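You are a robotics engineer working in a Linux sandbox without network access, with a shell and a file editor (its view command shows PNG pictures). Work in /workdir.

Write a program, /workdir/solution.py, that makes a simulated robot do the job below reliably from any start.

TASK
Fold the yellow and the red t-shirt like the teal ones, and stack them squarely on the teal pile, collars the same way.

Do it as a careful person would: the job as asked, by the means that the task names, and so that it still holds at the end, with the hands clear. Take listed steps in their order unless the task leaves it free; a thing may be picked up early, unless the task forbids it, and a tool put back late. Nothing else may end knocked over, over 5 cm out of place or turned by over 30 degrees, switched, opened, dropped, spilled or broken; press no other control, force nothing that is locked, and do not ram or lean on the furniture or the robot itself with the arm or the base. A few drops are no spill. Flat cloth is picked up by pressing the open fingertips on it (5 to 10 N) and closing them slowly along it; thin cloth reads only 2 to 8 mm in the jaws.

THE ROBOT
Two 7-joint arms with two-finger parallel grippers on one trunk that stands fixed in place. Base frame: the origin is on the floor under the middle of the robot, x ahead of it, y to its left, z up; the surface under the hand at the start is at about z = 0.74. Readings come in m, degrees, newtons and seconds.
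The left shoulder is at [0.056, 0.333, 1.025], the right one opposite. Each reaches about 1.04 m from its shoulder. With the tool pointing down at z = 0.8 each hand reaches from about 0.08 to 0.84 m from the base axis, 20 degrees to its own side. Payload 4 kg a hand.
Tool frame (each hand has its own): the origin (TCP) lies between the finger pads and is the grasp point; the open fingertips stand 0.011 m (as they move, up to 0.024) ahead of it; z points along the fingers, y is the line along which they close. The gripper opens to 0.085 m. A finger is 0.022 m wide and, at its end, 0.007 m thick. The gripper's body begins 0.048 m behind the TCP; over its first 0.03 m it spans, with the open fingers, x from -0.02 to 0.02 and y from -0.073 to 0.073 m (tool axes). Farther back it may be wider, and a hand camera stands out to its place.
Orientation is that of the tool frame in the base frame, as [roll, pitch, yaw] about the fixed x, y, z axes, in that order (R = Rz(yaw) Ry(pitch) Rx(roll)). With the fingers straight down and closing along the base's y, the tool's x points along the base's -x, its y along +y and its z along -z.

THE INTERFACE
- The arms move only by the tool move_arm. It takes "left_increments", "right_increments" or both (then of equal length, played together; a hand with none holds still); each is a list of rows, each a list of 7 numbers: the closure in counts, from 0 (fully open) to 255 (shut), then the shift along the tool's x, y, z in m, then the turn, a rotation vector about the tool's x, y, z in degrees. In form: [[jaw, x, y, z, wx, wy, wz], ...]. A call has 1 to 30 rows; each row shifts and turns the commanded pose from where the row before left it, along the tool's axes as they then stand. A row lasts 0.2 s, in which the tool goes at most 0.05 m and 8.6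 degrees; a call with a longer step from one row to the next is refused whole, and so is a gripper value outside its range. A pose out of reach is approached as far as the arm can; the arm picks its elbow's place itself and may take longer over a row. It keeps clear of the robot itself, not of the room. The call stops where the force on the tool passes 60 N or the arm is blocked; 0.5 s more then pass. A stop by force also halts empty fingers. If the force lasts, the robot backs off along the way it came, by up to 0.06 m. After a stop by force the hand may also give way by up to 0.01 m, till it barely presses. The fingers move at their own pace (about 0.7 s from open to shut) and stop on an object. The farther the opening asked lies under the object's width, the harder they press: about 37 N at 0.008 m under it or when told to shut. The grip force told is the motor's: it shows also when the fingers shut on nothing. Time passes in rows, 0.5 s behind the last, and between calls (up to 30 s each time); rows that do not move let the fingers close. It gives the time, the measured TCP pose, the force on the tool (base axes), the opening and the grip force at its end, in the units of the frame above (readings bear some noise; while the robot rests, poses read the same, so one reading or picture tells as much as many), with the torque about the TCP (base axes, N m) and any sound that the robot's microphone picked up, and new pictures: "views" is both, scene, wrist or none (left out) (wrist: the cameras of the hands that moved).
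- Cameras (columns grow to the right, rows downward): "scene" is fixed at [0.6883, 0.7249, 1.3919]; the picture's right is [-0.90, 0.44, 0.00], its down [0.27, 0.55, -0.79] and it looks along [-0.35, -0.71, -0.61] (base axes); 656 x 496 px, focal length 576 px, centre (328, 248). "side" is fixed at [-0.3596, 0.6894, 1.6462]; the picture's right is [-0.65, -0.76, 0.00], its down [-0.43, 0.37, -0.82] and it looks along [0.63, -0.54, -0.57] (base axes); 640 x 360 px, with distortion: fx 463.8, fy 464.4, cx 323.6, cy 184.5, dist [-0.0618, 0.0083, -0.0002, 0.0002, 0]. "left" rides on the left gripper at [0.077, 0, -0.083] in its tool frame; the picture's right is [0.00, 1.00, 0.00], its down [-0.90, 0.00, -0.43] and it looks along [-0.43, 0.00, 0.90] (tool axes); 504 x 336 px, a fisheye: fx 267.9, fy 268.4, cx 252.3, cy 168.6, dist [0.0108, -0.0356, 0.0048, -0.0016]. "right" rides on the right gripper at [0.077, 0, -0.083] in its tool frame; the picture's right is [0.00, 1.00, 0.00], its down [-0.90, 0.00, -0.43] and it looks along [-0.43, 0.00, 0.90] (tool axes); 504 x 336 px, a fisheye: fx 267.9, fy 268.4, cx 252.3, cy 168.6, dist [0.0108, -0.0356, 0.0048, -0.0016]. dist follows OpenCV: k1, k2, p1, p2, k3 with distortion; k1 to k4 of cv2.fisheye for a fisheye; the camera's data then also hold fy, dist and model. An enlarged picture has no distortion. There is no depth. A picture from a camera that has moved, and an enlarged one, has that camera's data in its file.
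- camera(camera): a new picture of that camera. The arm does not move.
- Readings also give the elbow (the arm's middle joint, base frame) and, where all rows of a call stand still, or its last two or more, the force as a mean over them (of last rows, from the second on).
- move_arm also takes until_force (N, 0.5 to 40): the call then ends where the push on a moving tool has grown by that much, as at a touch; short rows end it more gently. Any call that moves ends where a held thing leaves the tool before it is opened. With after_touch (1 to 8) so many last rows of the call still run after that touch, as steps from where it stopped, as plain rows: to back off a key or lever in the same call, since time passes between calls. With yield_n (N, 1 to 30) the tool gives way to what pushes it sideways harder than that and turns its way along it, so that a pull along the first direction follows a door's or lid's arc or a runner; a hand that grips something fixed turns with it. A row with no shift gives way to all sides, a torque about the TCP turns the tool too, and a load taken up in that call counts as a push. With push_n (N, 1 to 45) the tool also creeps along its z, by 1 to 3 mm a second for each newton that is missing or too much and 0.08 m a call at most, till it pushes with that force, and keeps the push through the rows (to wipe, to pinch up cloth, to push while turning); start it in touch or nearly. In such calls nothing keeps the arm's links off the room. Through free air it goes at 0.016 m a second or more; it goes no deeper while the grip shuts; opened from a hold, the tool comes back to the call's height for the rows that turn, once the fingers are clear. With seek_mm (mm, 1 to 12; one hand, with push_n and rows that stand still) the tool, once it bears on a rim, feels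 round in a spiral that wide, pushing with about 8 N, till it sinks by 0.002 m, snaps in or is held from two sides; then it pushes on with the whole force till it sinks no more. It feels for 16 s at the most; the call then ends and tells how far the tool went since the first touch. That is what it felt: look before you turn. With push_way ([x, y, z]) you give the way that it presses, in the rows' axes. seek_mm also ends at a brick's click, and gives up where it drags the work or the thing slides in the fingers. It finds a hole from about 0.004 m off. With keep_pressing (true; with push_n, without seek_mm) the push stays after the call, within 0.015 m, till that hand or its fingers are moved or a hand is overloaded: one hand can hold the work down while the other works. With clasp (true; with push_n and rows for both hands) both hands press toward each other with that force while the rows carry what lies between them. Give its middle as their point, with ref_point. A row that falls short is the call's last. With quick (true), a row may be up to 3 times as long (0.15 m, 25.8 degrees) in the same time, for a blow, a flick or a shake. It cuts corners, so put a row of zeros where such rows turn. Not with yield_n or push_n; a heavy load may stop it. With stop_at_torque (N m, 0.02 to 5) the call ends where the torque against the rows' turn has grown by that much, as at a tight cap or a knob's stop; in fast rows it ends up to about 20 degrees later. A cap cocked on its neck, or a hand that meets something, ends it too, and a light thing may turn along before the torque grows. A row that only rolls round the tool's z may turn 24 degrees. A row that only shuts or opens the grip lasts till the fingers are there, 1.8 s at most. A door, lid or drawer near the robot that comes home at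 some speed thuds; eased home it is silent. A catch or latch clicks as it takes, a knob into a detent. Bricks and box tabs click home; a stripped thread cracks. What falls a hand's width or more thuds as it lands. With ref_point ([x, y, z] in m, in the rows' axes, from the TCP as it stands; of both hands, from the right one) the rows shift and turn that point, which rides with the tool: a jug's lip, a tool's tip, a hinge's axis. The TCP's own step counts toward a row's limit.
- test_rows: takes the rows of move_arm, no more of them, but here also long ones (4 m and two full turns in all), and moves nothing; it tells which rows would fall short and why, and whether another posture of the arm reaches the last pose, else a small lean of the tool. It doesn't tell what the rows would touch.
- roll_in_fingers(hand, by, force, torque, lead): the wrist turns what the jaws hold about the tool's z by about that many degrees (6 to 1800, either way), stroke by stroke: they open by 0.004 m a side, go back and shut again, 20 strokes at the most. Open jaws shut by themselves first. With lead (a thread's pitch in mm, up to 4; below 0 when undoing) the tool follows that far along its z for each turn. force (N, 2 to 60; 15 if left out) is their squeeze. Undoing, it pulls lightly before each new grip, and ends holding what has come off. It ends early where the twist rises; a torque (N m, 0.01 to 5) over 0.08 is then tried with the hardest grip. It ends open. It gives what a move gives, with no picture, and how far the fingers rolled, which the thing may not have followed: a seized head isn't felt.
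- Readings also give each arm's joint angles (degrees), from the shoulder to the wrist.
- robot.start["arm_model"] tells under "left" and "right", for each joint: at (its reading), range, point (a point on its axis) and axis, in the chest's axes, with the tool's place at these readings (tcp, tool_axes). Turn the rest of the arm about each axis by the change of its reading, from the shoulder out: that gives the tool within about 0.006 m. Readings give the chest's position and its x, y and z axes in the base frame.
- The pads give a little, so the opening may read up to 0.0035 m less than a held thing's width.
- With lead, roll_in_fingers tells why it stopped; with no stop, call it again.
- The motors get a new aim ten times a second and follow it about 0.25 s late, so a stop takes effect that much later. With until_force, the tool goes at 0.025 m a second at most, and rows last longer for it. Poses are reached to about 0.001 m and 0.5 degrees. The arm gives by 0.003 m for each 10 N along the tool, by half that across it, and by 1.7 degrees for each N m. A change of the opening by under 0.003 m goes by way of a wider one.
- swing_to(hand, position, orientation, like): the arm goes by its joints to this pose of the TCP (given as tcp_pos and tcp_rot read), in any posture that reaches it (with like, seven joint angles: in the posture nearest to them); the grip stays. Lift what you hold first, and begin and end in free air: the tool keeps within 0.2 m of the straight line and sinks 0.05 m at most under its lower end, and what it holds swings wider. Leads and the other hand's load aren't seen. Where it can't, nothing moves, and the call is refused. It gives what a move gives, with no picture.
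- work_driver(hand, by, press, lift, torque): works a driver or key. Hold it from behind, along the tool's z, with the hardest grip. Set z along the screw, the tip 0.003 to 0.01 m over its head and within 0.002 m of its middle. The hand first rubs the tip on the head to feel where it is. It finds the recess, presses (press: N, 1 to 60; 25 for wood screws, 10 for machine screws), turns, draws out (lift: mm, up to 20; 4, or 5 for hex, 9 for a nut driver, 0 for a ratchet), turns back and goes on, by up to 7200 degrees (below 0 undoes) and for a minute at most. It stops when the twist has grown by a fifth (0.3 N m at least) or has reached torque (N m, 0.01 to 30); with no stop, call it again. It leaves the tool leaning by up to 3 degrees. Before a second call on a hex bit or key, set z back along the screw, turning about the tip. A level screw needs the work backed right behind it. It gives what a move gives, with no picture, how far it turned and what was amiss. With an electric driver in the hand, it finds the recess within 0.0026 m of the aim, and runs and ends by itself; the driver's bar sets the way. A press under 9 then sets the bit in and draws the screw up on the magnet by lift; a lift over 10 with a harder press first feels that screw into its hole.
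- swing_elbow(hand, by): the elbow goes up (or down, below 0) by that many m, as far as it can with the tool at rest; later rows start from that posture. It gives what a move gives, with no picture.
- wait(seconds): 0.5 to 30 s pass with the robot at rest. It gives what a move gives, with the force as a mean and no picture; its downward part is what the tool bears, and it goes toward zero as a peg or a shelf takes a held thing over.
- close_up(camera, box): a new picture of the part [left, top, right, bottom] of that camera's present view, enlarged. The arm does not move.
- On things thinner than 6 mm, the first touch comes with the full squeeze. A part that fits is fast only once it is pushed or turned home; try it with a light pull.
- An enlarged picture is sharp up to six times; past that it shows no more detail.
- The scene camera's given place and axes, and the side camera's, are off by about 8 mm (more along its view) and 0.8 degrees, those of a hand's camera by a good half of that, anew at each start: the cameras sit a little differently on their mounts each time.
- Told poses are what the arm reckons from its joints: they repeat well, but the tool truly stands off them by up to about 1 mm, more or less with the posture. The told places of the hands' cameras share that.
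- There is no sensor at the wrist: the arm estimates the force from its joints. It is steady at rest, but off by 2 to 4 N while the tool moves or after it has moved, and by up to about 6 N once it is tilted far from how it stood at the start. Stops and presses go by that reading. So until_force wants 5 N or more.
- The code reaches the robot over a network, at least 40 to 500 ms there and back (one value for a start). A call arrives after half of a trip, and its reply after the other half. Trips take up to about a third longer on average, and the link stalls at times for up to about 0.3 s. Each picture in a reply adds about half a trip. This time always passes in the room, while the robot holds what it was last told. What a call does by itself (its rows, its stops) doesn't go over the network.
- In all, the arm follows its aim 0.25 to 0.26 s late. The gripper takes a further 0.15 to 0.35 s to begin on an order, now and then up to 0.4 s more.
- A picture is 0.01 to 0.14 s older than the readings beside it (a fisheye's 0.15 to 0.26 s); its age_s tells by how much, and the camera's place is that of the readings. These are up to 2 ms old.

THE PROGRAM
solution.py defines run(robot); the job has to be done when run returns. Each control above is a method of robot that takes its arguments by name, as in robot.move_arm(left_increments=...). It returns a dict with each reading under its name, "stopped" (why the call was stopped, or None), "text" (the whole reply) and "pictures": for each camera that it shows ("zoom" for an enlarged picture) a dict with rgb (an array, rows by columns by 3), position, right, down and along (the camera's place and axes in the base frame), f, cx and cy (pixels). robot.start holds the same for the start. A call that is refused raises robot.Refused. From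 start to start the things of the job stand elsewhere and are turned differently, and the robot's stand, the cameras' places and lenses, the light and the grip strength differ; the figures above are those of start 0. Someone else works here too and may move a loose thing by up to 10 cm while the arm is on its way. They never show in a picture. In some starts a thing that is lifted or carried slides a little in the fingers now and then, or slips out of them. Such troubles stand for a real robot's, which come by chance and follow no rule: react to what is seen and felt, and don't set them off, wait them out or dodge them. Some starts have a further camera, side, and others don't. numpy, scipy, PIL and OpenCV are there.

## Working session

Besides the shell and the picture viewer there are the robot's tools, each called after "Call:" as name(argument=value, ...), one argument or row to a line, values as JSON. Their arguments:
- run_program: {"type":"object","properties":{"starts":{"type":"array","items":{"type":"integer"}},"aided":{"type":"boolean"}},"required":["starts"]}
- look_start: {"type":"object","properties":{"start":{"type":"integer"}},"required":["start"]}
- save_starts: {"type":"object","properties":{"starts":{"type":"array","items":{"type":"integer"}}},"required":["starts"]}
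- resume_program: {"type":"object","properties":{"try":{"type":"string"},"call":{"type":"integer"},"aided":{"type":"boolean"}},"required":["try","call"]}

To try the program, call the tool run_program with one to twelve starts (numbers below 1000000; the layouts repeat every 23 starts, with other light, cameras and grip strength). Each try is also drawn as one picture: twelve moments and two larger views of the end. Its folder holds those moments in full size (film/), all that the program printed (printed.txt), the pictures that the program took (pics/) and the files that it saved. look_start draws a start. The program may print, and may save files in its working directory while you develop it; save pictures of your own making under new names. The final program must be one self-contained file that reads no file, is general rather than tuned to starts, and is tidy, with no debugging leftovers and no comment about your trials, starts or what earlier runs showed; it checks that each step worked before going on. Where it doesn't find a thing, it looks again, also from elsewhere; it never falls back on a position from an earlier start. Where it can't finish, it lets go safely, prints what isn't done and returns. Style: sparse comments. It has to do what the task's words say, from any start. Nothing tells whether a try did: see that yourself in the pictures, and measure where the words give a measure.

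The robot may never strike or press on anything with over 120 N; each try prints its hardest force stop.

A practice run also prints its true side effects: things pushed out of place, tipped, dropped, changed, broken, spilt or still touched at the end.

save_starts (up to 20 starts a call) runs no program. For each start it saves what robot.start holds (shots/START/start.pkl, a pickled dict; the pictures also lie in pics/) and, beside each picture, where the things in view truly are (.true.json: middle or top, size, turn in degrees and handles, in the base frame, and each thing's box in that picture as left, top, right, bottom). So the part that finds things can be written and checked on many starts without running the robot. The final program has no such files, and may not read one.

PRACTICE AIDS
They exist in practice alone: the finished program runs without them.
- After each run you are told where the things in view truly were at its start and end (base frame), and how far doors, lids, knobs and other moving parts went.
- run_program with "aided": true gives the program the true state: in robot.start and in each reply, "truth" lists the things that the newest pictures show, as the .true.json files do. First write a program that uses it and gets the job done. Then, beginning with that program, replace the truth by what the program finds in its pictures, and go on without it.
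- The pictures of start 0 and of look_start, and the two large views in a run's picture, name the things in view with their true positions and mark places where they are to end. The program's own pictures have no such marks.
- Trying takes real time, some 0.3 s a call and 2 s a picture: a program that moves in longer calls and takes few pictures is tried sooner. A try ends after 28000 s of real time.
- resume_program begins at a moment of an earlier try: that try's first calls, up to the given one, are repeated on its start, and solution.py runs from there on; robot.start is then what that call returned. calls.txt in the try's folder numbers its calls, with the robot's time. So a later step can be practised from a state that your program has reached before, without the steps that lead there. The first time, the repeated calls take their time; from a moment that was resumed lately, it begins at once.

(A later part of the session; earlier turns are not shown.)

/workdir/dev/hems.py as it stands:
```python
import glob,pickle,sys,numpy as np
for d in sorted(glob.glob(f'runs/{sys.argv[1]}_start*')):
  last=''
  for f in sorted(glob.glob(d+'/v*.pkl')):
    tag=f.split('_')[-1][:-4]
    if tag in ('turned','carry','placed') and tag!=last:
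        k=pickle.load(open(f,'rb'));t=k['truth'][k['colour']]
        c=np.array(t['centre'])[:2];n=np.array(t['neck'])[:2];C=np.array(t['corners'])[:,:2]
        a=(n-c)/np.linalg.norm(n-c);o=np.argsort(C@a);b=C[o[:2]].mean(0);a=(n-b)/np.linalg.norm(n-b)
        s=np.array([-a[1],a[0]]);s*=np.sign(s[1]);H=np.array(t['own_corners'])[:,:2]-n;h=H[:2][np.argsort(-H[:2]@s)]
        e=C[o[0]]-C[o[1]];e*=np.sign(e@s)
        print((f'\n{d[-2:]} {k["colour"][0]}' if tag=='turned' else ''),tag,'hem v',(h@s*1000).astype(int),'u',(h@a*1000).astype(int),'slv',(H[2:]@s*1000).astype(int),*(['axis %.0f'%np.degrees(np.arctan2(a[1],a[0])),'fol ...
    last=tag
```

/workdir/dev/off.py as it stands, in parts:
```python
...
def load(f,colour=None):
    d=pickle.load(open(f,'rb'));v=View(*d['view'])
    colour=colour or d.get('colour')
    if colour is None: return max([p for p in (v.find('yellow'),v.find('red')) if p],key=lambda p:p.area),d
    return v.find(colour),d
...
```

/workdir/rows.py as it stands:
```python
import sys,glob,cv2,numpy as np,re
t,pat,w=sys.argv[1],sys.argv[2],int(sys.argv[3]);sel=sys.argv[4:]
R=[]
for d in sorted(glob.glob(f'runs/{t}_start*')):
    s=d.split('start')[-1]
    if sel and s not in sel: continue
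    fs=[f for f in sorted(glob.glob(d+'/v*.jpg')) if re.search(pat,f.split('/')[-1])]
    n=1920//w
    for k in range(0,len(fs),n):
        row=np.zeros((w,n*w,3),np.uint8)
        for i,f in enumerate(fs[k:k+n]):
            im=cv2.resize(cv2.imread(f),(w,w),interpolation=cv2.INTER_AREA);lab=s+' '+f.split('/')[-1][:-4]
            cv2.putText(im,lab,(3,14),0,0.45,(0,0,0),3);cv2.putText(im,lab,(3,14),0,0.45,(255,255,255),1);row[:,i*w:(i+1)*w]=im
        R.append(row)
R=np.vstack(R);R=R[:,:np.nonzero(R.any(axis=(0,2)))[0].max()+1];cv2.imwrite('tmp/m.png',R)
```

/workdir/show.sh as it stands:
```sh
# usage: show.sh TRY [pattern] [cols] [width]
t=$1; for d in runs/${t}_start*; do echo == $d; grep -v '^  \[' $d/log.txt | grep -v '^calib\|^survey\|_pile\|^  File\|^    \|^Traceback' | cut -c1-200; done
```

Call:
run_program(
  starts=[43,38,41,33,24,26,30,31],
  aided=true,
)

```text
start 43: the program ran to its end; ended at 1806 s after 582 calls; force stops 0; side effects: none; picture: runs/028_start43/film.png
truly, at the start (base frame, m): yellow t-shirt middle [0.564, 0.045, 0.766], its own corners (two of the hem, then the upper outer ends) [[0.579, 0.033, 0.741], [0.562, 0.098, 0.741], [0.551, 0.139, 0.745], [0.607, -0.044, 0.741]], the middle of its top edge [0.595, 0.155, 0.741], 24% lying open; red t-shirt middle [0.675, -0.637, 0.766], its own corners (two of the hem, then the upper outer ends) [[0.693, -0.633, 0.741], [0.634, -0.602, 0.741], [0.597, -0.583, 0.745], [0.77, -0.664, 0.741]], the middle of its top edge [0.614, -0.539, 0.741], 24% lying open; folded teal t-shirt middle [0.385, -0.635, 0.771], turned -89.0 degrees; folded teal t-shirt middle [0.395, -0.63, 0.75], turned -91.0 degrees
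truly, at the end (base frame, m): yellow t-shirt middle [0.362, -0.639, 0.792], its own corners (two of the hem, then the upper outer ends) [[0.47, -0.55, 0.783], [0.461, -0.661, 0.79], [0.387, -0.711, 0.788], [0.407, -0.684, 0.796]], the middle of its top edge [0.473, -0.633, 0.784], 27% lying open; red t-shirt middle [0.345, -0.636, 0.812], its own corners (two of the hem, then the upper outer ends) [[0.457, -0.593, 0.8], [0.453, -0.669, 0.807], [0.413, -0.694, 0.82], [0.372, -0.673, 0.824]], the middle of its top edge [0.447, -0.608, 0.807], 26% lying open
The red t-shirt is not neatly on the pile: its edges are off the pile's.

start 38: the program ran to its end; ended at 1438 s after 475 calls; force stops 0; side effects: none; picture: runs/028_start38/film.png
truly, at the start (base frame, m): yellow t-shirt middle [0.492, -0.038, 0.766], its own corners (two of the hem, then the upper outer ends) [[0.509, -0.048, 0.741], [0.485, 0.015, 0.741], [0.469, 0.054, 0.745], [0.545, -0.121, 0.741]], the middle of its top edge [0.511, 0.075, 0.741], 24% lying open; red t-shirt middle [0.71, -0.703, 0.766], its own corners (two of the hem, then the upper outer ends) [[0.727, -0.694, 0.741], [0.661, -0.68, 0.741], [0.62, -0.672, 0.745], [0.809, -0.704, 0.741]], the middle of its top edge [0.625, -0.625, 0.741], 24% lying open; folded teal t-shirt middle [0.385, -0.735, 0.771], turned -89.0 degrees; folded teal t-shirt middle [0.395, -0.731, 0.75], turned -91.0 degrees
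truly, at the end (base frame, m): yellow t-shirt middle [0.386, -0.738, 0.791], its own corners (two of the hem, then the upper outer ends) [[0.502, -0.67, 0.788], [0.467, -0.816, 0.781], [0.441, -0.704, 0.798], [0.431, -0.669, 0.791]], the middle of its top edge [0.496, -0.725, 0.792], 29% lying open; red t-shirt middle [0.375, -0.74, 0.813], its own corners (two of the hem, then the upper outer ends) [[0.47, -0.659, 0.809], [0.467, -0.78, 0.805], [0.392, -0.706, 0.825], [0.421, -0.664, 0.817]], the middle of its top edge [0.477, -0.748, 0.801], 28% lying open

start 41: the program ran to its end; ended at 1019 s after 348 calls; force stops 0; side effects: none; picture: runs/028_start41/film.png
truly, at the start (base frame, m): yellow t-shirt middle [0.662, 0.359, 0.766], its own corners (two of the hem, then the upper outer ends) [[0.68, 0.357, 0.741], [0.631, 0.403, 0.741], [0.6, 0.431, 0.745], [0.746, 0.307, 0.741]], the middle of its top edge [0.628, 0.469, 0.741], 24% lying open; red t-shirt middle [0.806, -0.37, 0.766], its own corners (two of the hem, then the upper outer ends) [[0.824, -0.368, 0.741], [0.768, -0.332, 0.741], [0.733, -0.309, 0.745], [0.898, -0.406, 0.741]], the middle of its top edge [0.754, -0.267, 0.741], 24% lying open; folded teal t-shirt middle [0.485, -0.335, 0.771], turned -89.0 degrees; folded teal t-shirt middle [0.495, -0.331, 0.75], turned -91.0 degrees
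truly, at the end (base frame, m): yellow t-shirt middle [0.479, -0.335, 0.794], its own corners (two of the hem, then the upper outer ends) [[0.58, -0.281, 0.797], [0.572, -0.388, 0.794], [0.527, -0.414, 0.796], [0.526, -0.38, 0.802]], the middle of its top edge [0.584, -0.328, 0.783], 26% lying open; red t-shirt middle [0.794, 0.184, 0.747], its own corners (two of the hem, then the upper outer ends) [[0.665, 0.127, 0.742], [0.879, -0.063, 0.742], [0.634, 0.092, 0.747], [0.927, 0.331, 0.75]], the middle of its top edge [0.723, 0.326, 0.742], 56% lying open
solution.py:402: RuntimeWarning: Mean of empty slice.
  return point, unit(around.mean(axis=0) - point)
  ret = um.true_divide(

start 33: the program ran to its end; ended at 982 s after 352 calls; force stops 0; side effects: none; picture: runs/028_start33/film.png
truly, at the start (base frame, m): yellow t-shirt middle [0.609, 0.334, 0.766], its own corners (two of the hem, then the upper outer ends) [[0.628, 0.33, 0.741], [0.586, 0.382, 0.741], [0.56, 0.415, 0.745], [0.685, 0.27, 0.741]], the middle of its top edge [0.593, 0.448, 0.741], 24% lying open; red t-shirt middle [0.746, -0.377, 0.766], its own corners (two of the hem, then the upper outer ends) [[0.765, -0.374, 0.741], [0.707, -0.342, 0.741], [0.669, -0.322, 0.745], [0.841, -0.406, 0.741]], the middle of its top edge [0.687, -0.278, 0.741], 24% lying open; folded teal t-shirt middle [0.435, -0.385, 0.771], turned -89.0 degrees; folded teal t-shirt middle [0.445, -0.381, 0.75], turned -91.0 degrees
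truly, at the end (base frame, m): yellow t-shirt middle [0.428, -0.381, 0.791], its own corners (two of the hem, then the upper outer ends) [[0.534, -0.355, 0.784], [0.534, -0.453, 0.79], [0.468, -0.337, 0.8], [0.454, -0.286, 0.777]], the middle of its top edge [0.543, -0.377, 0.786], 28% lying open; red t-shirt middle [0.409, -0.376, 0.813], its own corners (two of the hem, then the upper outer ends) [[0.507, -0.355, 0.81], [0.529, -0.416, 0.807], [0.426, -0.334, 0.826], [0.444, -0.302, 0.813]], the middle of its top edge [0.523, -0.378, 0.805], 27% lying open

start 24: the program ran to its end; ended at 2215 s after 788 calls; force stops 0; side effects: none; picture: runs/028_start24/film.png
truly, at the start (base frame, m): yellow t-shirt middle [0.526, 0.305, 0.766], its own corners (two of the hem, then the upper outer ends) [[0.541, 0.293, 0.741], [0.525, 0.358, 0.741], [0.515, 0.399, 0.745], [0.568, 0.215, 0.741]], the middle of its top edge [0.559, 0.415, 0.741], 24% lying open; red t-shirt middle [0.749, -0.368, 0.766], its own corners (two of the hem, then the upper outer ends) [[0.766, -0.359, 0.741], [0.7, -0.347, 0.741], [0.658, -0.34, 0.745], [0.848, -0.365, 0.741]], the middle of its top edge [0.661, -0.293, 0.741], 24% lying open; folded teal t-shirt middle [0.435, -0.385, 0.771], turned -89.0 degrees; folded teal t-shirt middle [0.445, -0.38, 0.75], turned -91.0 degrees
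truly, at the end (base frame, m): yellow t-shirt middle [0.417, -0.38, 0.792], its own corners (two of the hem, then the upper outer ends) [[0.537, -0.343, 0.784], [0.514, -0.411, 0.783], [0.447, -0.47, 0.79], [0.464, -0.42, 0.799]], the middle of its top edge [0.53, -0.367, 0.788], 27% lying open; red t-shirt middle [0.41, -0.39, 0.813], its own corners (two of the hem, then the upper outer ends) [[0.54, -0.352, 0.801], [0.492, -0.474, 0.8], [0.451, -0.464, 0.812], [0.43, -0.431, 0.829]], the middle of its top edge [0.522, -0.374, 0.798], 27% lying open

start 26: the program ran to its end; ended at 820 s after 305 calls; force stops 0; side effects: none; picture: runs/028_start26/film.png
truly, at the start (base frame, m): yellow t-shirt middle [0.482, 0.319, 0.766], its own corners (two of the hem, then the upper outer ends) [[0.497, 0.307, 0.741], [0.481, 0.372, 0.741], [0.471, 0.413, 0.745], [0.525, 0.229, 0.741]], the middle of its top edge [0.515, 0.429, 0.741], 24% lying open; red t-shirt middle [0.756, -0.397, 0.766], its own corners (two of the hem, then the upper outer ends) [[0.775, -0.398, 0.741], [0.725, -0.354, 0.741], [0.693, -0.326, 0.745], [0.841, -0.447, 0.741]], the middle of its top edge [0.72, -0.288, 0.741], 24% lying open; folded teal t-shirt middle [0.435, -0.385, 0.771], turned -89.0 degrees; folded teal t-shirt middle [0.445, -0.381, 0.75], turned -91.0 degrees
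truly, at the end (base frame, m): yellow t-shirt middle [0.42, -0.383, 0.795], its own corners (two of the hem, then the upper outer ends) [[0.513, -0.353, 0.785], [0.484, -0.424, 0.784], [0.472, -0.354, 0.8], [0.453, -0.336, 0.795]], the middle of its top edge [0.548, -0.379, 0.783], 28% lying open; red t-shirt middle [0.463, 0.069, 0.745], its own corners (two of the hem, then the upper outer ends) [[0.494, 0.125, 0.741], [0.277, 0.277, 0.746], [0.618, 0.249, 0.753], [0.43, -0.183, 0.745]], the middle of its top edge [0.616, -0.01, 0.742], 69% lying open
solution.py:402: RuntimeWarning: Mean of empty slice.
  return point, unit(around.mean(axis=0) - point)
  ret = um.true_divide(

start 30: the program ran to its end; ended at 937 s after 329 calls; force stops 0; side effects: none; picture: runs/028_start30/film.png
truly, at the start (base frame, m): yellow t-shirt middle [0.394, 0.291, 0.766], its own corners (two of the hem, then the upper outer ends) [[0.413, 0.287, 0.741], [0.371, 0.339, 0.741], [0.344, 0.372, 0.745], [0.47, 0.228, 0.741]], the middle of its top edge [0.378, 0.405, 0.741], 24% lying open; red t-shirt middle [0.64, -0.368, 0.766], its own corners (two of the hem, then the upper outer ends) [[0.658, -0.362, 0.741], [0.595, -0.34, 0.741], [0.555, -0.327, 0.745], [0.738, -0.381, 0.741]], the middle of its top edge [0.565, -0.281, 0.741], 24% lying open; folded teal t-shirt middle [0.335, -0.385, 0.771], turned -89.0 degrees
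truly, at the end (base frame, m): yellow t-shirt middle [0.317, -0.382, 0.791], its own corners (two of the hem, then the upper outer ends) [[0.441, -0.334, 0.789], [0.436, -0.407, 0.788], [0.356, -0.48, 0.78], [0.357, -0.414, 0.797]], the middle of its top edge [0.414, -0.34, 0.795], 28% lying open; red t-shirt middle [0.308, -0.391, 0.812], its own corners (two of the hem, then the upper outer ends) [[0.429, -0.352, 0.796], [0.423, -0.417, 0.803], [0.357, -0.453, 0.814], [0.31, -0.412, 0.818]], the middle of its top edge [0.412, -0.379, 0.802], 25% lying open

start 31: the program ran to its end; ended at 913 s after 313 calls; force stops 0; side effects: none; picture: runs/028_start31/film.png
truly, at the start (base frame, m): yellow t-shirt middle [0.464, 0.407, 0.766], its own corners (two of the hem, then the upper outer ends) [[0.483, 0.406, 0.741], [0.432, 0.449, 0.741], [0.399, 0.475, 0.745], [0.551, 0.36, 0.741]], the middle of its top edge [0.424, 0.514, 0.741], 24% lying open; red t-shirt middle [0.694, -0.265, 0.766], its own corners (two of the hem, then the upper outer ends) [[0.713, -0.262, 0.741], [0.656, -0.227, 0.741], [0.619, -0.206, 0.745], [0.787, -0.298, 0.741]], the middle of its top edge [0.64, -0.163, 0.741], 24% lying open; folded teal t-shirt middle [0.385, -0.335, 0.771], turned -89.0 degrees; folded teal t-shirt middle [0.395, -0.33, 0.75], turned -91.0 degrees
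truly, at the end (base frame, m): yellow t-shirt middle [0.369, -0.335, 0.793], its own corners (two of the hem, then the upper outer ends) [[0.435, -0.327, 0.785], [0.463, -0.375, 0.783], [0.403, -0.402, 0.794], [0.421, -0.37, 0.797]], the middle of its top edge [0.498, -0.334, 0.783], 27% lying open; red t-shirt middle [0.37, -0.341, 0.815], its own corners (two of the hem, then the upper outer ends) [[0.462, -0.291, 0.796], [0.471, -0.354, 0.787], [0.417, -0.402, 0.817], [0.389, -0.392, 0.824]], the middle of its top edge [0.484, -0.336, 0.788], 27% lying open
```

```bash
cd /workdir && sh show.sh 028 | grep "==\|MISHAP\|placed\|takeoff\|Error\|REFUSED\|LEANT" | cut -c1-190; python3 rows.py 028 'end' 384
```

```text
== runs/028_start24
MISHAP! the cloth is not in the fingers
MISHAP the cloth is not in the fingers
SHOW v31_placed yellow call 384 size [0.221, 0.182, 0.009, 0.004] off [-0.002, 0.009] turn 3.009 pile [0.435, -0.385, 0.795] top 0.819
SHOW v32_placed yellow call 406 size [0.224, 0.182, 0.011, 0.004] off [-0.005, 0.009] turn 2.34 pile [0.435, -0.385, 0.795] top 0.814
SHOW v45_placed red call 531 size [0.211, 0.176, 0.003, 0.012] off [-0.015, -0.004] turn -0.094 pile [0.435, -0.385, 0.795] top 0.844
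SHOW v46_placed red call 553 size [0.214, 0.176, 0.004, 0.014] off [-0.021, -0.006] turn -0.491 pile [0.435, -0.385, 0.795] top 0.838
MISHAP! its edges are off the pile's
SHOW v48_takeoff red call 566 top 0.838
takeoff 0.003
MISHAP the cloth is not in the fingers
MISHAP the cloth is not in the fingers
MISHAP the cloth is not in the fingers
SHOW v65_placed red call 765 size [0.215, 0.185, 0.006, 0.012] off [-0.007, -0.001] turn -1.628 pile [0.435, -0.385, 0.795] top 0.842
SHOW v66_placed red call 787 size [0.218, 0.184, 0.008, 0.006] off [-0.011, -0.001] turn -0.826 pile [0.435, -0.385, 0.795] top 0.837
== runs/028_start26
SHOW v12_placed yellow call 145 size [0.237, 0.188, 0.005, 0.02] off [0.005, -0.003] turn -2.58 pile [0.436, -0.384, 1.431] top 0.824
SHOW v13_placed yellow call 167 size [0.244, 0.189, 0.005, 0.024] off [0.005, -0.001] turn -2.295 pile [0.436, -0.384, 1.431] top 0.816
REFUSED swing_to it found no way there; nothing moved
MISHAP the cloth is not in the fingers
MISHAP the cloth is not in the fingers
ValueError: cannot convert float NaN to integer
== runs/028_start30
REFUSED swing_to it found no way there; nothing moved
SHOW v14_placed yellow call 169 size [0.22, 0.189, 0.018, -0.006] off [-0.003, 0.004] turn 1.867 pile [0.334, -0.384, 1.454] top 0.817
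SHOW v15_placed yellow call 191 size [0.222, 0.188, 0.017, -0.006] off [-0.004, 0.004] turn 1.595 pile [0.334, -0.384, 1.454] top 0.81
REFUSED swing_to it found no way there; nothing moved
SHOW v27_placed red call 304 size [0.212, 0.171, 0.003, 0.008] off [-0.015, -0.002] turn -0.533 pile [0.334, -0.384, 1.454] top 0.841
SHOW v28_placed red call 326 size [0.216, 0.171, 0.005, 0.008] off [-0.017, -0.003] turn -0.316 pile [0.334, -0.384, 1.454] top 0.835
== runs/028_start31
LEANT 108
SHOW v11_placed yellow call 133 size [0.23, 0.179, 0.008, -0.01] off [0.003, 0.002] turn 2.277 pile [0.387, -0.336, 1.53] top 0.823
SHOW v12_placed yellow call 155 size [0.234, 0.18, 0.008, -0.01] off [0.001, 0.002] turn 2.428 pile [0.387, -0.336, 1.53] top 0.816
REFUSED swing_to it found no way there; nothing moved
SHOW v26_placed red call 289 size [0.217, 0.176, 0.005, 0.006] off [0.001, -0.005] turn 1.678 pile [0.387, -0.336, 1.53] top 0.844
SHOW v27_placed red call 311 size [0.219, 0.175, 0.007, 0.0] off [-0.002, -0.008] turn 2.273 pile [0.387, -0.336, 1.53] top 0.837
== runs/028_start33
MISHAP the cloth is not in the fingers
SHOW v16_placed yellow call 194 size [0.222, 0.188, 0.01, 0.01] off [0.003, -0.003] turn -2.409 pile [0.436, -0.384, 0.518] top 0.816
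SHOW v17_placed yellow call 216 size [0.228, 0.188, 0.01, 0.008] off [0.002, -0.002] turn -2.737 pile [0.436, -0.384, 0.518] top 0.811
SHOW v29_placed red call 329 size [0.215, 0.178, 0.006, -0.004] off [-0.011, 0.004] turn 0.503 pile [0.436, -0.384, 0.518] top 0.849
SHOW v30_placed red call 351 size [0.22, 0.179, 0.004, -0.004] off [-0.014, 0.004] turn 1.765 pile [0.436, -0.384, 0.518] top 0.837
== runs/028_start38
SHOW v12_placed yellow call 126 size [0.243, 0.183, 0.008, -0.016] off [0.003, -0.003] turn -0.318 pile [0.383, -0.489, 3.949] top 0.824
SHOW v13_placed yellow call 147 size [0.247, 0.183, 0.007, -0.014] off [0.002, -0.001] turn -0.678 pile [0.383, -0.489, 3.949] top 0.816
MISHAP! its size is off
SHOW v15_takeoff yellow call 158 top 0.816
takeoff 0.004
SHOW v30_placed yellow call 311 size [0.227, 0.203, 0.009, 0.014] off [0.007, -0.001] turn -3.05 pile [0.386, -0.492, 4.26] top 0.822
SHOW v31_placed yellow call 332 size [0.229, 0.203, 0.009, 0.02] off [0.005, -0.002] turn -3.646 pile [0.386, -0.492, 4.26] top 0.814
SHOW v43_placed red call 444 size [0.219, 0.2, 0.007, -0.026] off [-0.003, 0.002] turn 4.815 pile [0.386, -0.492, 4.26] top 0.839
SHOW v44_placed red call 466 size [0.222, 0.199, 0.005, -0.022] off [-0.007, -0.0] turn 3.74 pile [0.386, -0.492, 4.26] top 0.835
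== runs/028_start41
REFUSED swing_to it found no way there; nothing moved
SHOW v16_placed yellow call 193 size [0.217, 0.181, 0.005, -0.002] off [0.001, 0.003] turn 0.91 pile [0.485, -0.334, 0.707] top 0.815
SHOW v17_placed yellow call 215 size [0.219, 0.181, 0.004, 0.0] off [0.001, 0.003] turn 0.806 pile [0.485, -0.334, 0.707] top 0.813
REFUSED swing_to it found no way there; nothing moved
MISHAP the cloth is not in the fingers
REFUSED swing_to it found no way there; nothing moved
MISHAP the cloth is not in the fingers
ValueError: cannot convert float NaN to integer
== runs/028_start43
SHOW v15_placed yellow call 172 size [0.222, 0.182, 0.008, 0.004] off [-0.004, -0.002] turn -1.331 pile [0.38, -0.487, 4.466] top 0.82
SHOW v16_placed yellow call 193 size [0.223, 0.183, 0.007, 0.004] off [-0.005, -0.002] turn -1.511 pile [0.38, -0.487, 4.466] top 0.818
SHOW v32_placed red call 353 size [0.206, 0.174, 0.006, -0.006] off [-0.01, 0.012] turn 3.016 pile [0.38, -0.487, 4.466] top 0.844
SHOW v33_placed red call 374 size [0.209, 0.175, 0.005, 0.002] off [-0.016, 0.012] turn 0.324 pile [0.38, -0.487, 4.466] top 0.836
MISHAP! its edges are off the pile's
SHOW v35_takeoff red call 385 top 0.836
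takeoff 0.007
REFUSED swing_to it found no way there; nothing moved
REFUSED swing_to it found no way there; nothing moved
SHOW v50_placed red call 542 size [0.211, 0.176, 0.006, 0.004] off [-0.02, 0.005] turn 6.97 pile [0.38, -0.487, 4.466] top 0.842
SHOW v51_placed red call 564 size [0.213, 0.179, 0.007, 0.002] off [-0.023, 0.005] turn 6.843 pile [0.38, -0.487, 4.466] top 0.836
MISHAP! its edges are off the pile's
```

View /workdir/tmp/m.png

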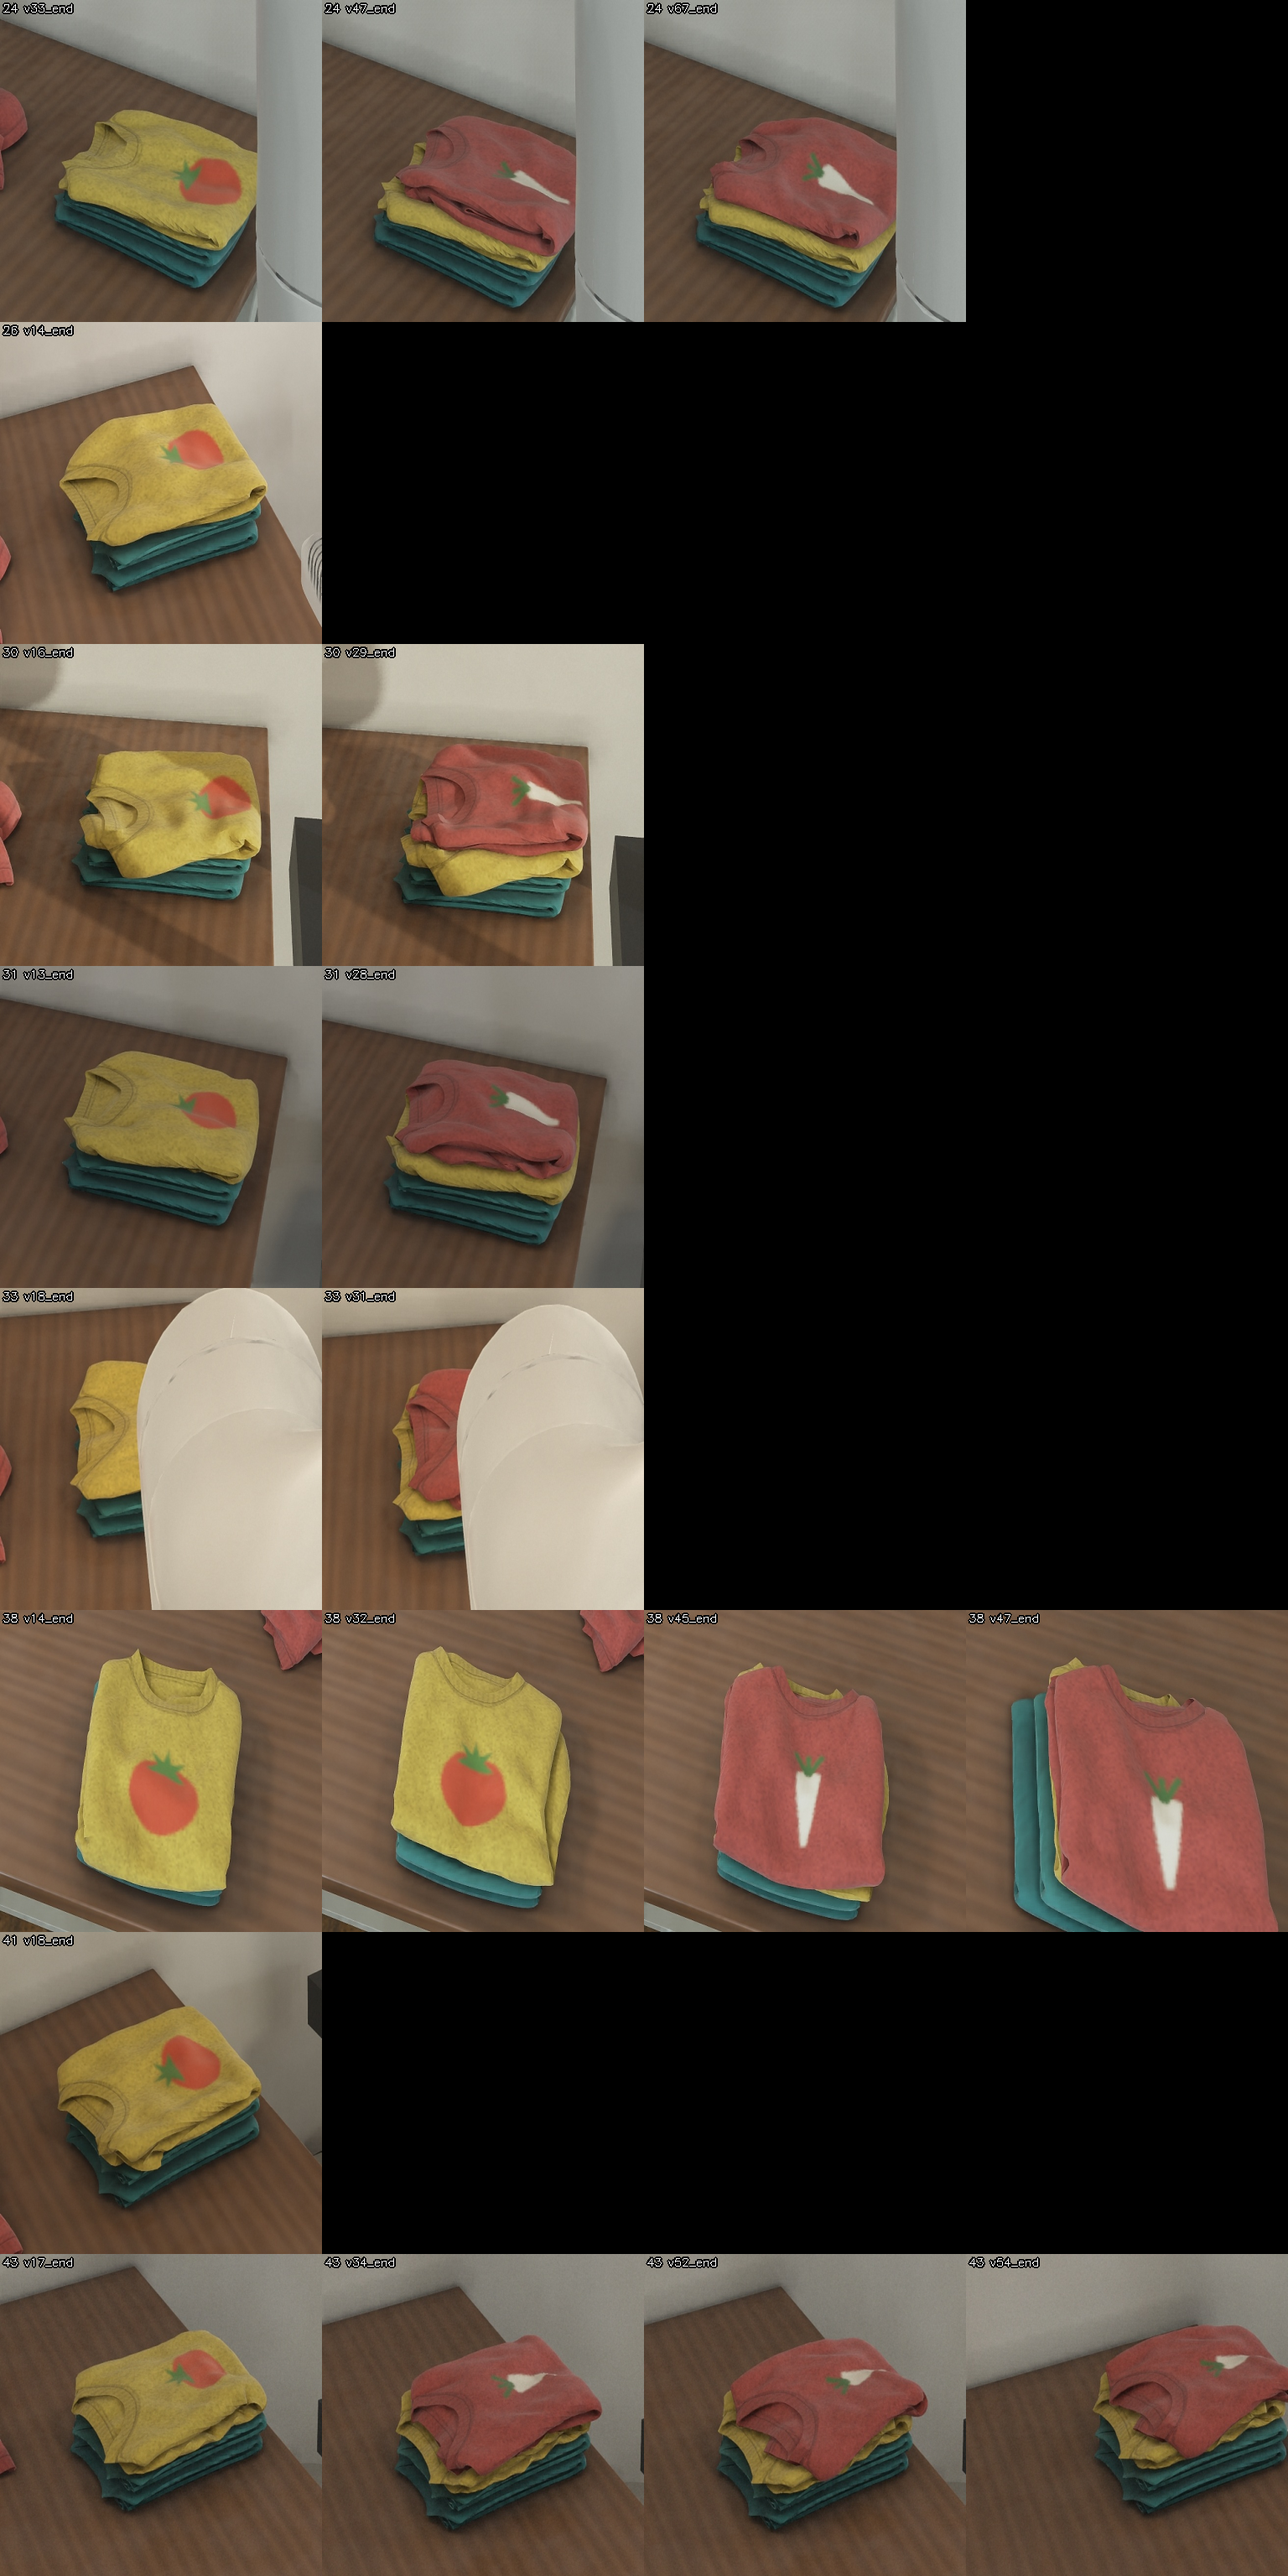

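```bash
cd /workdir && python3 dev/hems.py 028; echo; python3 - <<'E'
import glob,cv2,numpy as np
fs=sorted(glob.glob('runs/028_*/v*_placed.jpg'))[1::2]
ims=[]
for f in fs:
    im=cv2.resize(cv2.imread(f),(320,320));lab=f[14:16]+f[17:20]
    cv2.putText(im,lab,(3,14),0,0.5,(255,255,255),1);ims.append(im)
while len(ims)%6: ims.append(ims[0]*0)
cv2.imwrite('tmp/m.png',np.vstack([np.hstack(ims[i:i+6]) for i in range(0,len(ims),6)]))
E
```

```text
24 y turned hem v [  5 -22] u [-406 -418] slv [-56 -42] |
24 y turned hem v [ -7 -24] u [-407 -417] slv [-79 -44] | carry hem v [ -2 -17] u [15 15] slv [-84 -47] | placed hem v [ 23 -42] u [  9 -21] slv [-93 -46] axis 5 fold 2 |
24 r turned hem v [ 13 -10] u [-416 -400] slv [42 67] | carry hem v [ 12 -42] u [26  8] slv [44 69] | placed hem v [ 19 -45] u [-7  3] slv [40 73] axis 3 fold 4 |
24 r turned hem v [  6 -53] u [-412 -409] slv [-87 -59] | carry hem v [ -9 -85] u [ 32 -10] slv [-90 -57] | placed hem v [ 18 -96] u [ 16 -37] slv [-86 -52] axis 4 fold -4 |
26 y turned hem v [ 32 -15] u [-416 -411] slv [37 57] | carry hem v [ 45 -56] u [  4 -22] slv [36 52] | placed hem v [ 31 -38] u [-33 -70] slv [28 48] axis 1 fold 4 |
30 y turned hem v [ -3 -12] u [-417 -419] slv [-102  -58] | carry hem v [-15 -35] u [31 31] slv [-101  -58] | placed hem v [  0 -70] u [27  4] slv [-122  -59] axis 13 fold 5 |
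30 r turned hem v [20 -2] u [-418 -413] slv [-54 -26] | carry hem v [ 0 -8] u [34 26] slv [-55 -26] | placed hem v [ 26 -39] u [14  5] slv [-71 -27] axis 3 fold 1 |
31 y turned hem v [ -5 -25] u [-397 -430] slv [-51 -35] | carry hem v [ -6 -36] u [-21  11] slv [-53 -36] | placed hem v [ 10 -37] u [-59 -34] slv [-65 -34] axis 0 fold 3 |
31 r turned hem v [15  1] u [-418 -413] slv [-61 -51] | carry hem v [12 -7] u [15 12] slv [-60 -48] | placed hem v [ 45 -20] u [-20 -13] slv [-64 -50] axis 3 fold 4 |
33 y turned hem v [  7 -19] u [-411 -420] slv [37 78] | carry hem v [-22 -68] u [23 17] slv [40 81] | placed hem v [ 20 -69] u [-10 -14] slv [43 96] axis 3 fold 0 |
33 r turned hem v [  0 -22] u [-412 -407] slv [50 79] | carry hem v [ 15 -12] u [21 23] slv [55 80] | placed hem v [ 27 -36] u [-17   4] slv [51 80] axis 1 fold 3 |
38 y turned hem v [ 12 -31] u [-413 -403] slv [-11 -33] | carry hem v [ 12 -24] u [  1 -19] slv [ -7 -27] | placed hem v [ 45 -25] u [-75 -60] slv [ -7 -28] axis 2 fold 4 |
38 y turned hem v [ 38 -26] u [-422 -400] slv [32 48] | carry hem v [ 12 -54] u [ 32 -10] slv [40 56] | placed hem v [ 54 -85] u [ 12 -42] slv [26 61] axis 8 fold 3 |
38 r turned hem v [ 36 -23] u [-400 -385] slv [54 80] | carry hem v [ 70 -10] u [24 14] slv [55 82] | placed hem v [ 86 -35] u [-2 -9] slv [46 81] axis 4 fold 7 |
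41 y turned hem v [ -2 -27] u [-400 -418] slv [-76 -53] | carry hem v [  7 -24] u [22 29] slv [-81 -56] | placed hem v [ 48 -60] u [ -3 -14] slv [-84 -50] axis 2 fold 2 |
43 y turned hem v [71 -9] u [-402 -411] slv [-78 -53] | carry hem v [ 60 -22] u [26 17] slv [-81 -52] | placed hem v [ 82 -30] u [ -2 -12] slv [-75 -50] axis 4 fold 1 |
43 r turned hem v [ 23 -28] u [-389 -419] slv [-39 -42] | carry hem v [ 32 -27] u [27 39] slv [-42 -44] | placed hem v [ 36 -43] u [ 5 -6] slv [-52 -47] axis 6 fold 4 |
43 r turned hem v [  7 -35] u [-422 -402] slv [-71 -47] | carry hem v [  6 -33] u [38  4] slv [-69 -43] | placed hem v [ 15 -58] u [12 -6] slv [-76 -48] axis 14 fold 7 |
```

View /workdir/tmp/m.png

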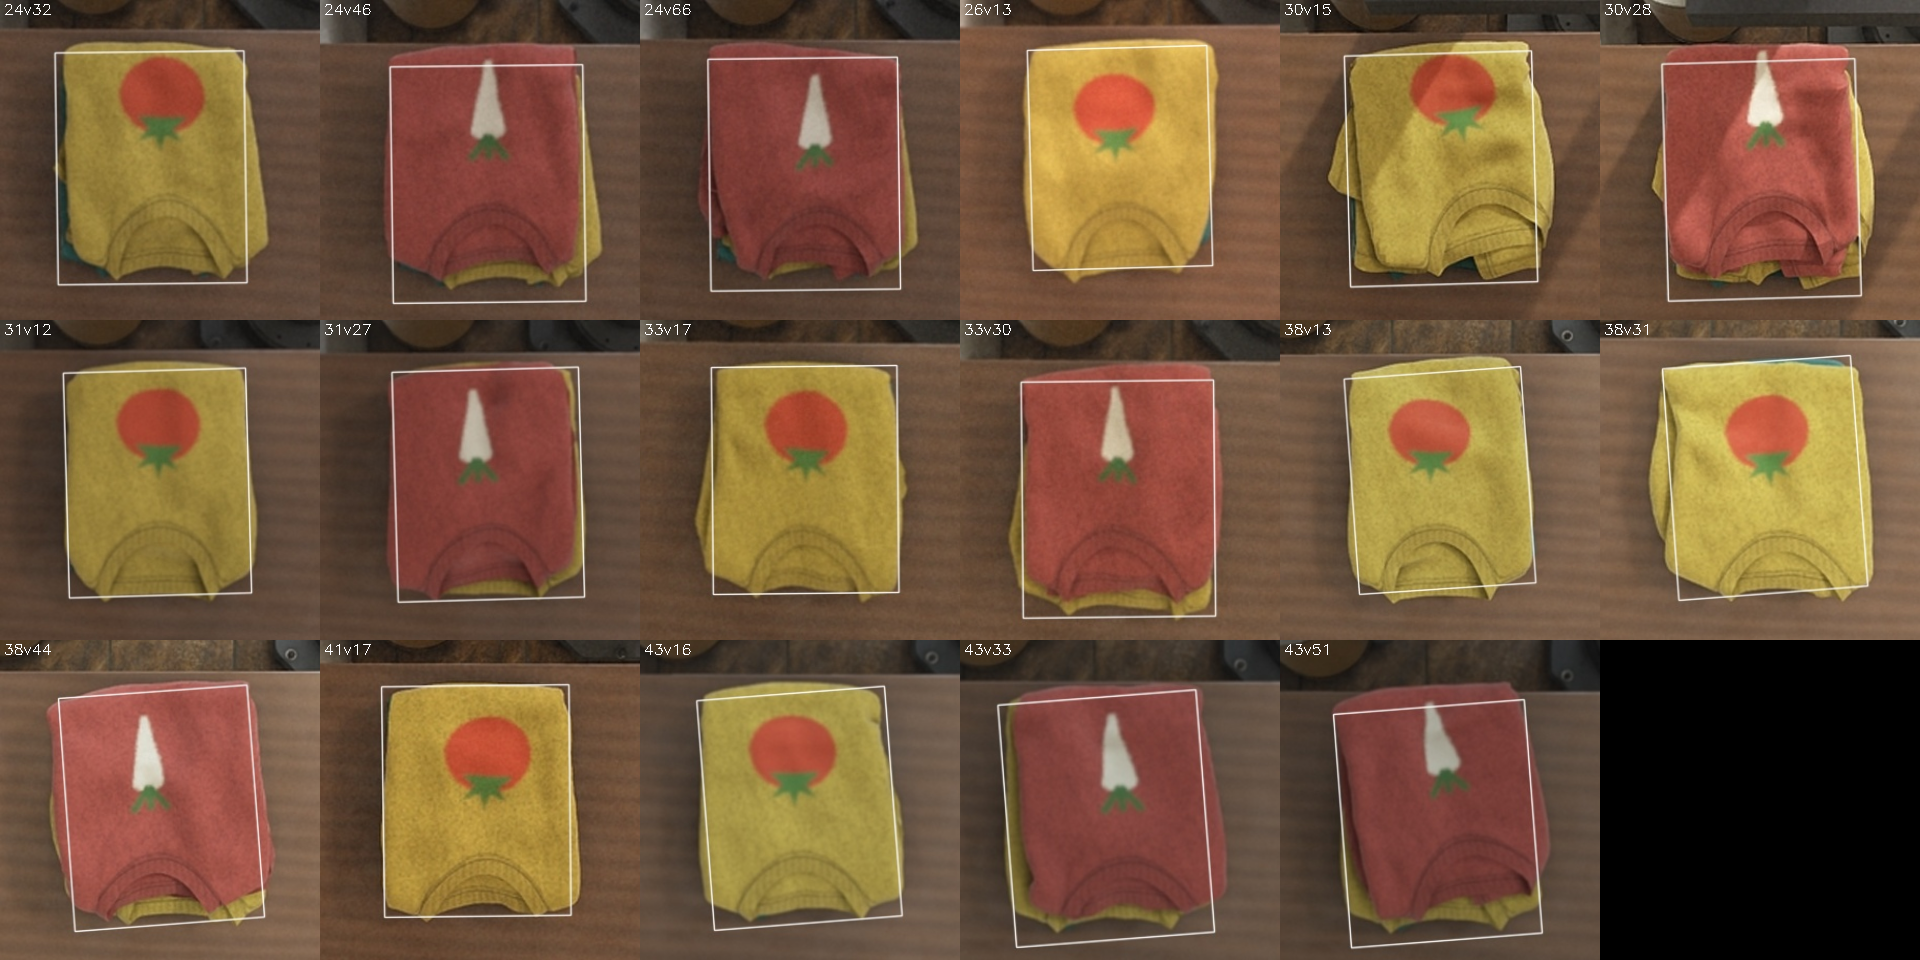

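```bash
cd /workdir && python3 - <<'E'
import glob,pickle,numpy as np
f=sorted(glob.glob('runs/028_start31/v*_placed.pkl'))[-1]
k=pickle.load(open(f,'rb'))
for n,t in k['truth'].items(): print(n,t)
E
for s in 26 41; do grep -v '^  \[' runs/028_start$s/log.txt | tail -32 | cut -c1-210; done
```

```text
yellow {'name': 'yellow t-shirt', 'centre': [0.369, -0.335, 0.793], 'corners': [[0.276, -0.252, 0.8], [0.277, -0.413, 0.784], [0.486, -0.403, 0.792], [0.477, -0.247, 0.796]], 'top_z': 0.81, 'own_corners': [[0.435, -0.327, 0.785], [0.463, -0.375, 0.783], [0.403, -0.402, 0.794], [0.421, -0.37, 0.797]], 'lies_open': 0.27, 'neck': [0.498, -0.334, 0.783]}
red {'name': 'red t-shirt', 'centre': [0.37, -0.341, 0.815], 'corners': [[0.272, -0.272, 0.82], [0.287, -0.428, 0.811], [0.486, -0.424, 0.807], [0.462, -0.251, 0.805]], 'top_z': 0.837, 'own_corners': [[0.462, -0.291, 0.796], [0.471, -0.354, 0.787], [0.417, -0.402, 0.817], [0.389, -0.392, 0.824]], 'lies_open': 0.27, 'neck': [0.484, -0.336, 0.788]}
folded0.77 {'name': 'folded teal t-shirt', 'centre': [0.385, -0.335, 0.771], 'size': [0.189, 0.229, 0.021], 'yaw': -89.0, 'tilt': 0, 'foot_top_z': [0.761, 0.782]}
folded0.75 {'name': 'folded teal t-shirt', 'centre': [0.395, -0.33, 0.75], 'size': [0.189, 0.229, 0.021], 'yaw': -91.0, 'tilt': 0, 'foot_top_z': [0.738, 0.762]}
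SHOW v21_lay red call 292 flip False top 0.775
pinch 2.7 2.7
span 0.54
fit -17.659 0.695 0.018 [1.0, 0.308, 1.0] [0.334, 0.239] [1.0, 0.0, 0.0] [0.284, -0.257]
Traceback (most recent call last):
  File "solution.py", line 1075, in run
    trouble = job.do(colour)
  File "solution.py", line 1061, in do
    return self.stack(colour)
           ~~~~~~~~~~^^^^^^^^
  File "solution.py", line 1040, in stack
    packet = self.fold_in_half(self.fold_sides(*self.spread(colour)))
                                                ~~~~~~~~~~~^^^^^^^^
  File "solution.py", line 899, in spread
    held = self.open_further(patch, held)
  File "solution.py", line 866, in open_further
    return self.lay(patch, map(patch.grip, corners))
           ~~~~~~~~^^^^^^^^^^^^^^^^^^^^^^^^^^^^^^^^^
  File "solution.py", line 824, in lay
    DEV.show("side" if depth else "lay", patch, grips.values(), flip=flip)  # DEV
    ~~~~~~~~^^^^^^^^^^^^^^^^^^^^^^^^^^^^^^^^^^^^^^^^^^^^^^^^^^^^^^^^^^^^^^
  File "solution.py", line 266, in show
    for p,n in marks: cv2.circle(im,px(p),5,(255,60,0),2);cv2.line(im,px(p),px(p+0.03*np.array(n)),(255,60,0),2)
                                                                            ~~^^^^^^^^^^^^^^^^^^^^
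  File "solution.py", line 264, in <lambda>
    px=lambda p:tuple(int(round(q)) for q in ((np.array(p)-v.low)/v.pixel)[::-1])
                ~~~~~^^^^^^^^^^^^^^^^^^^^^^^^^^^^^^^^^^^^^^^^^^^^^^^^^^^^^^^^^^^^
  File "solution.py", line 264, in <genexpr>
    px=lambda p:tuple(int(round(q)) for q in ((np.array(p)-v.low)/v.pixel)[::-1])
                          ~~~~~^^^
ValueError: cannot convert float NaN to integer

SHOW v26_lay red call 330 flip False top 0.776
pinch 3.6 2.8
span 0.484
fit 140.581 0.518 0.001 [1.0, 0.0, 0.784] [0.346, 0.195] [0.5, 0.0, 0.0] [0.323, -0.221]
Traceback (most recent call last):
  File "solution.py", line 1075, in run
    trouble = job.do(colour)
  File "solution.py", line 1061, in do
    return self.stack(colour)
           ~~~~~~~~~~^^^^^^^^
  File "solution.py", line 1040, in stack
    packet = self.fold_in_half(self.fold_sides(*self.spread(colour)))
                                                ~~~~~~~~~~~^^^^^^^^
  File "solution.py", line 899, in spread
    held = self.open_further(patch, held)
  File "solution.py", line 866, in open_further
    return self.lay(patch, map(patch.grip, corners))
           ~~~~~~~~^^^^^^^^^^^^^^^^^^^^^^^^^^^^^^^^^
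  File "solution.py", line 824, in lay
    DEV.show("side" if depth else "lay", patch, grips.values(), flip=flip)  # DEV
    ~~~~~~~~^^^^^^^^^^^^^^^^^^^^^^^^^^^^^^^^^^^^^^^^^^^^^^^^^^^^^^^^^^^^^^
  File "solution.py", line 266, in show
    for p,n in marks: cv2.circle(im,px(p),5,(255,60,0),2);cv2.line(im,px(p),px(p+0.03*np.array(n)),(255,60,0),2)
                                                                            ~~^^^^^^^^^^^^^^^^^^^^
  File "solution.py", line 264, in <lambda>
    px=lambda p:tuple(int(round(q)) for q in ((np.array(p)-v.low)/v.pixel)[::-1])
                ~~~~~^^^^^^^^^^^^^^^^^^^^^^^^^^^^^^^^^^^^^^^^^^^^^^^^^^^^^^^^^^^^
  File "solution.py", line 264, in <genexpr>
    px=lambda p:tuple(int(round(q)) for q in ((np.array(p)-v.low)/v.pixel)[::-1])
                          ~~~~~^^^
ValueError: cannot convert float NaN to integer
```

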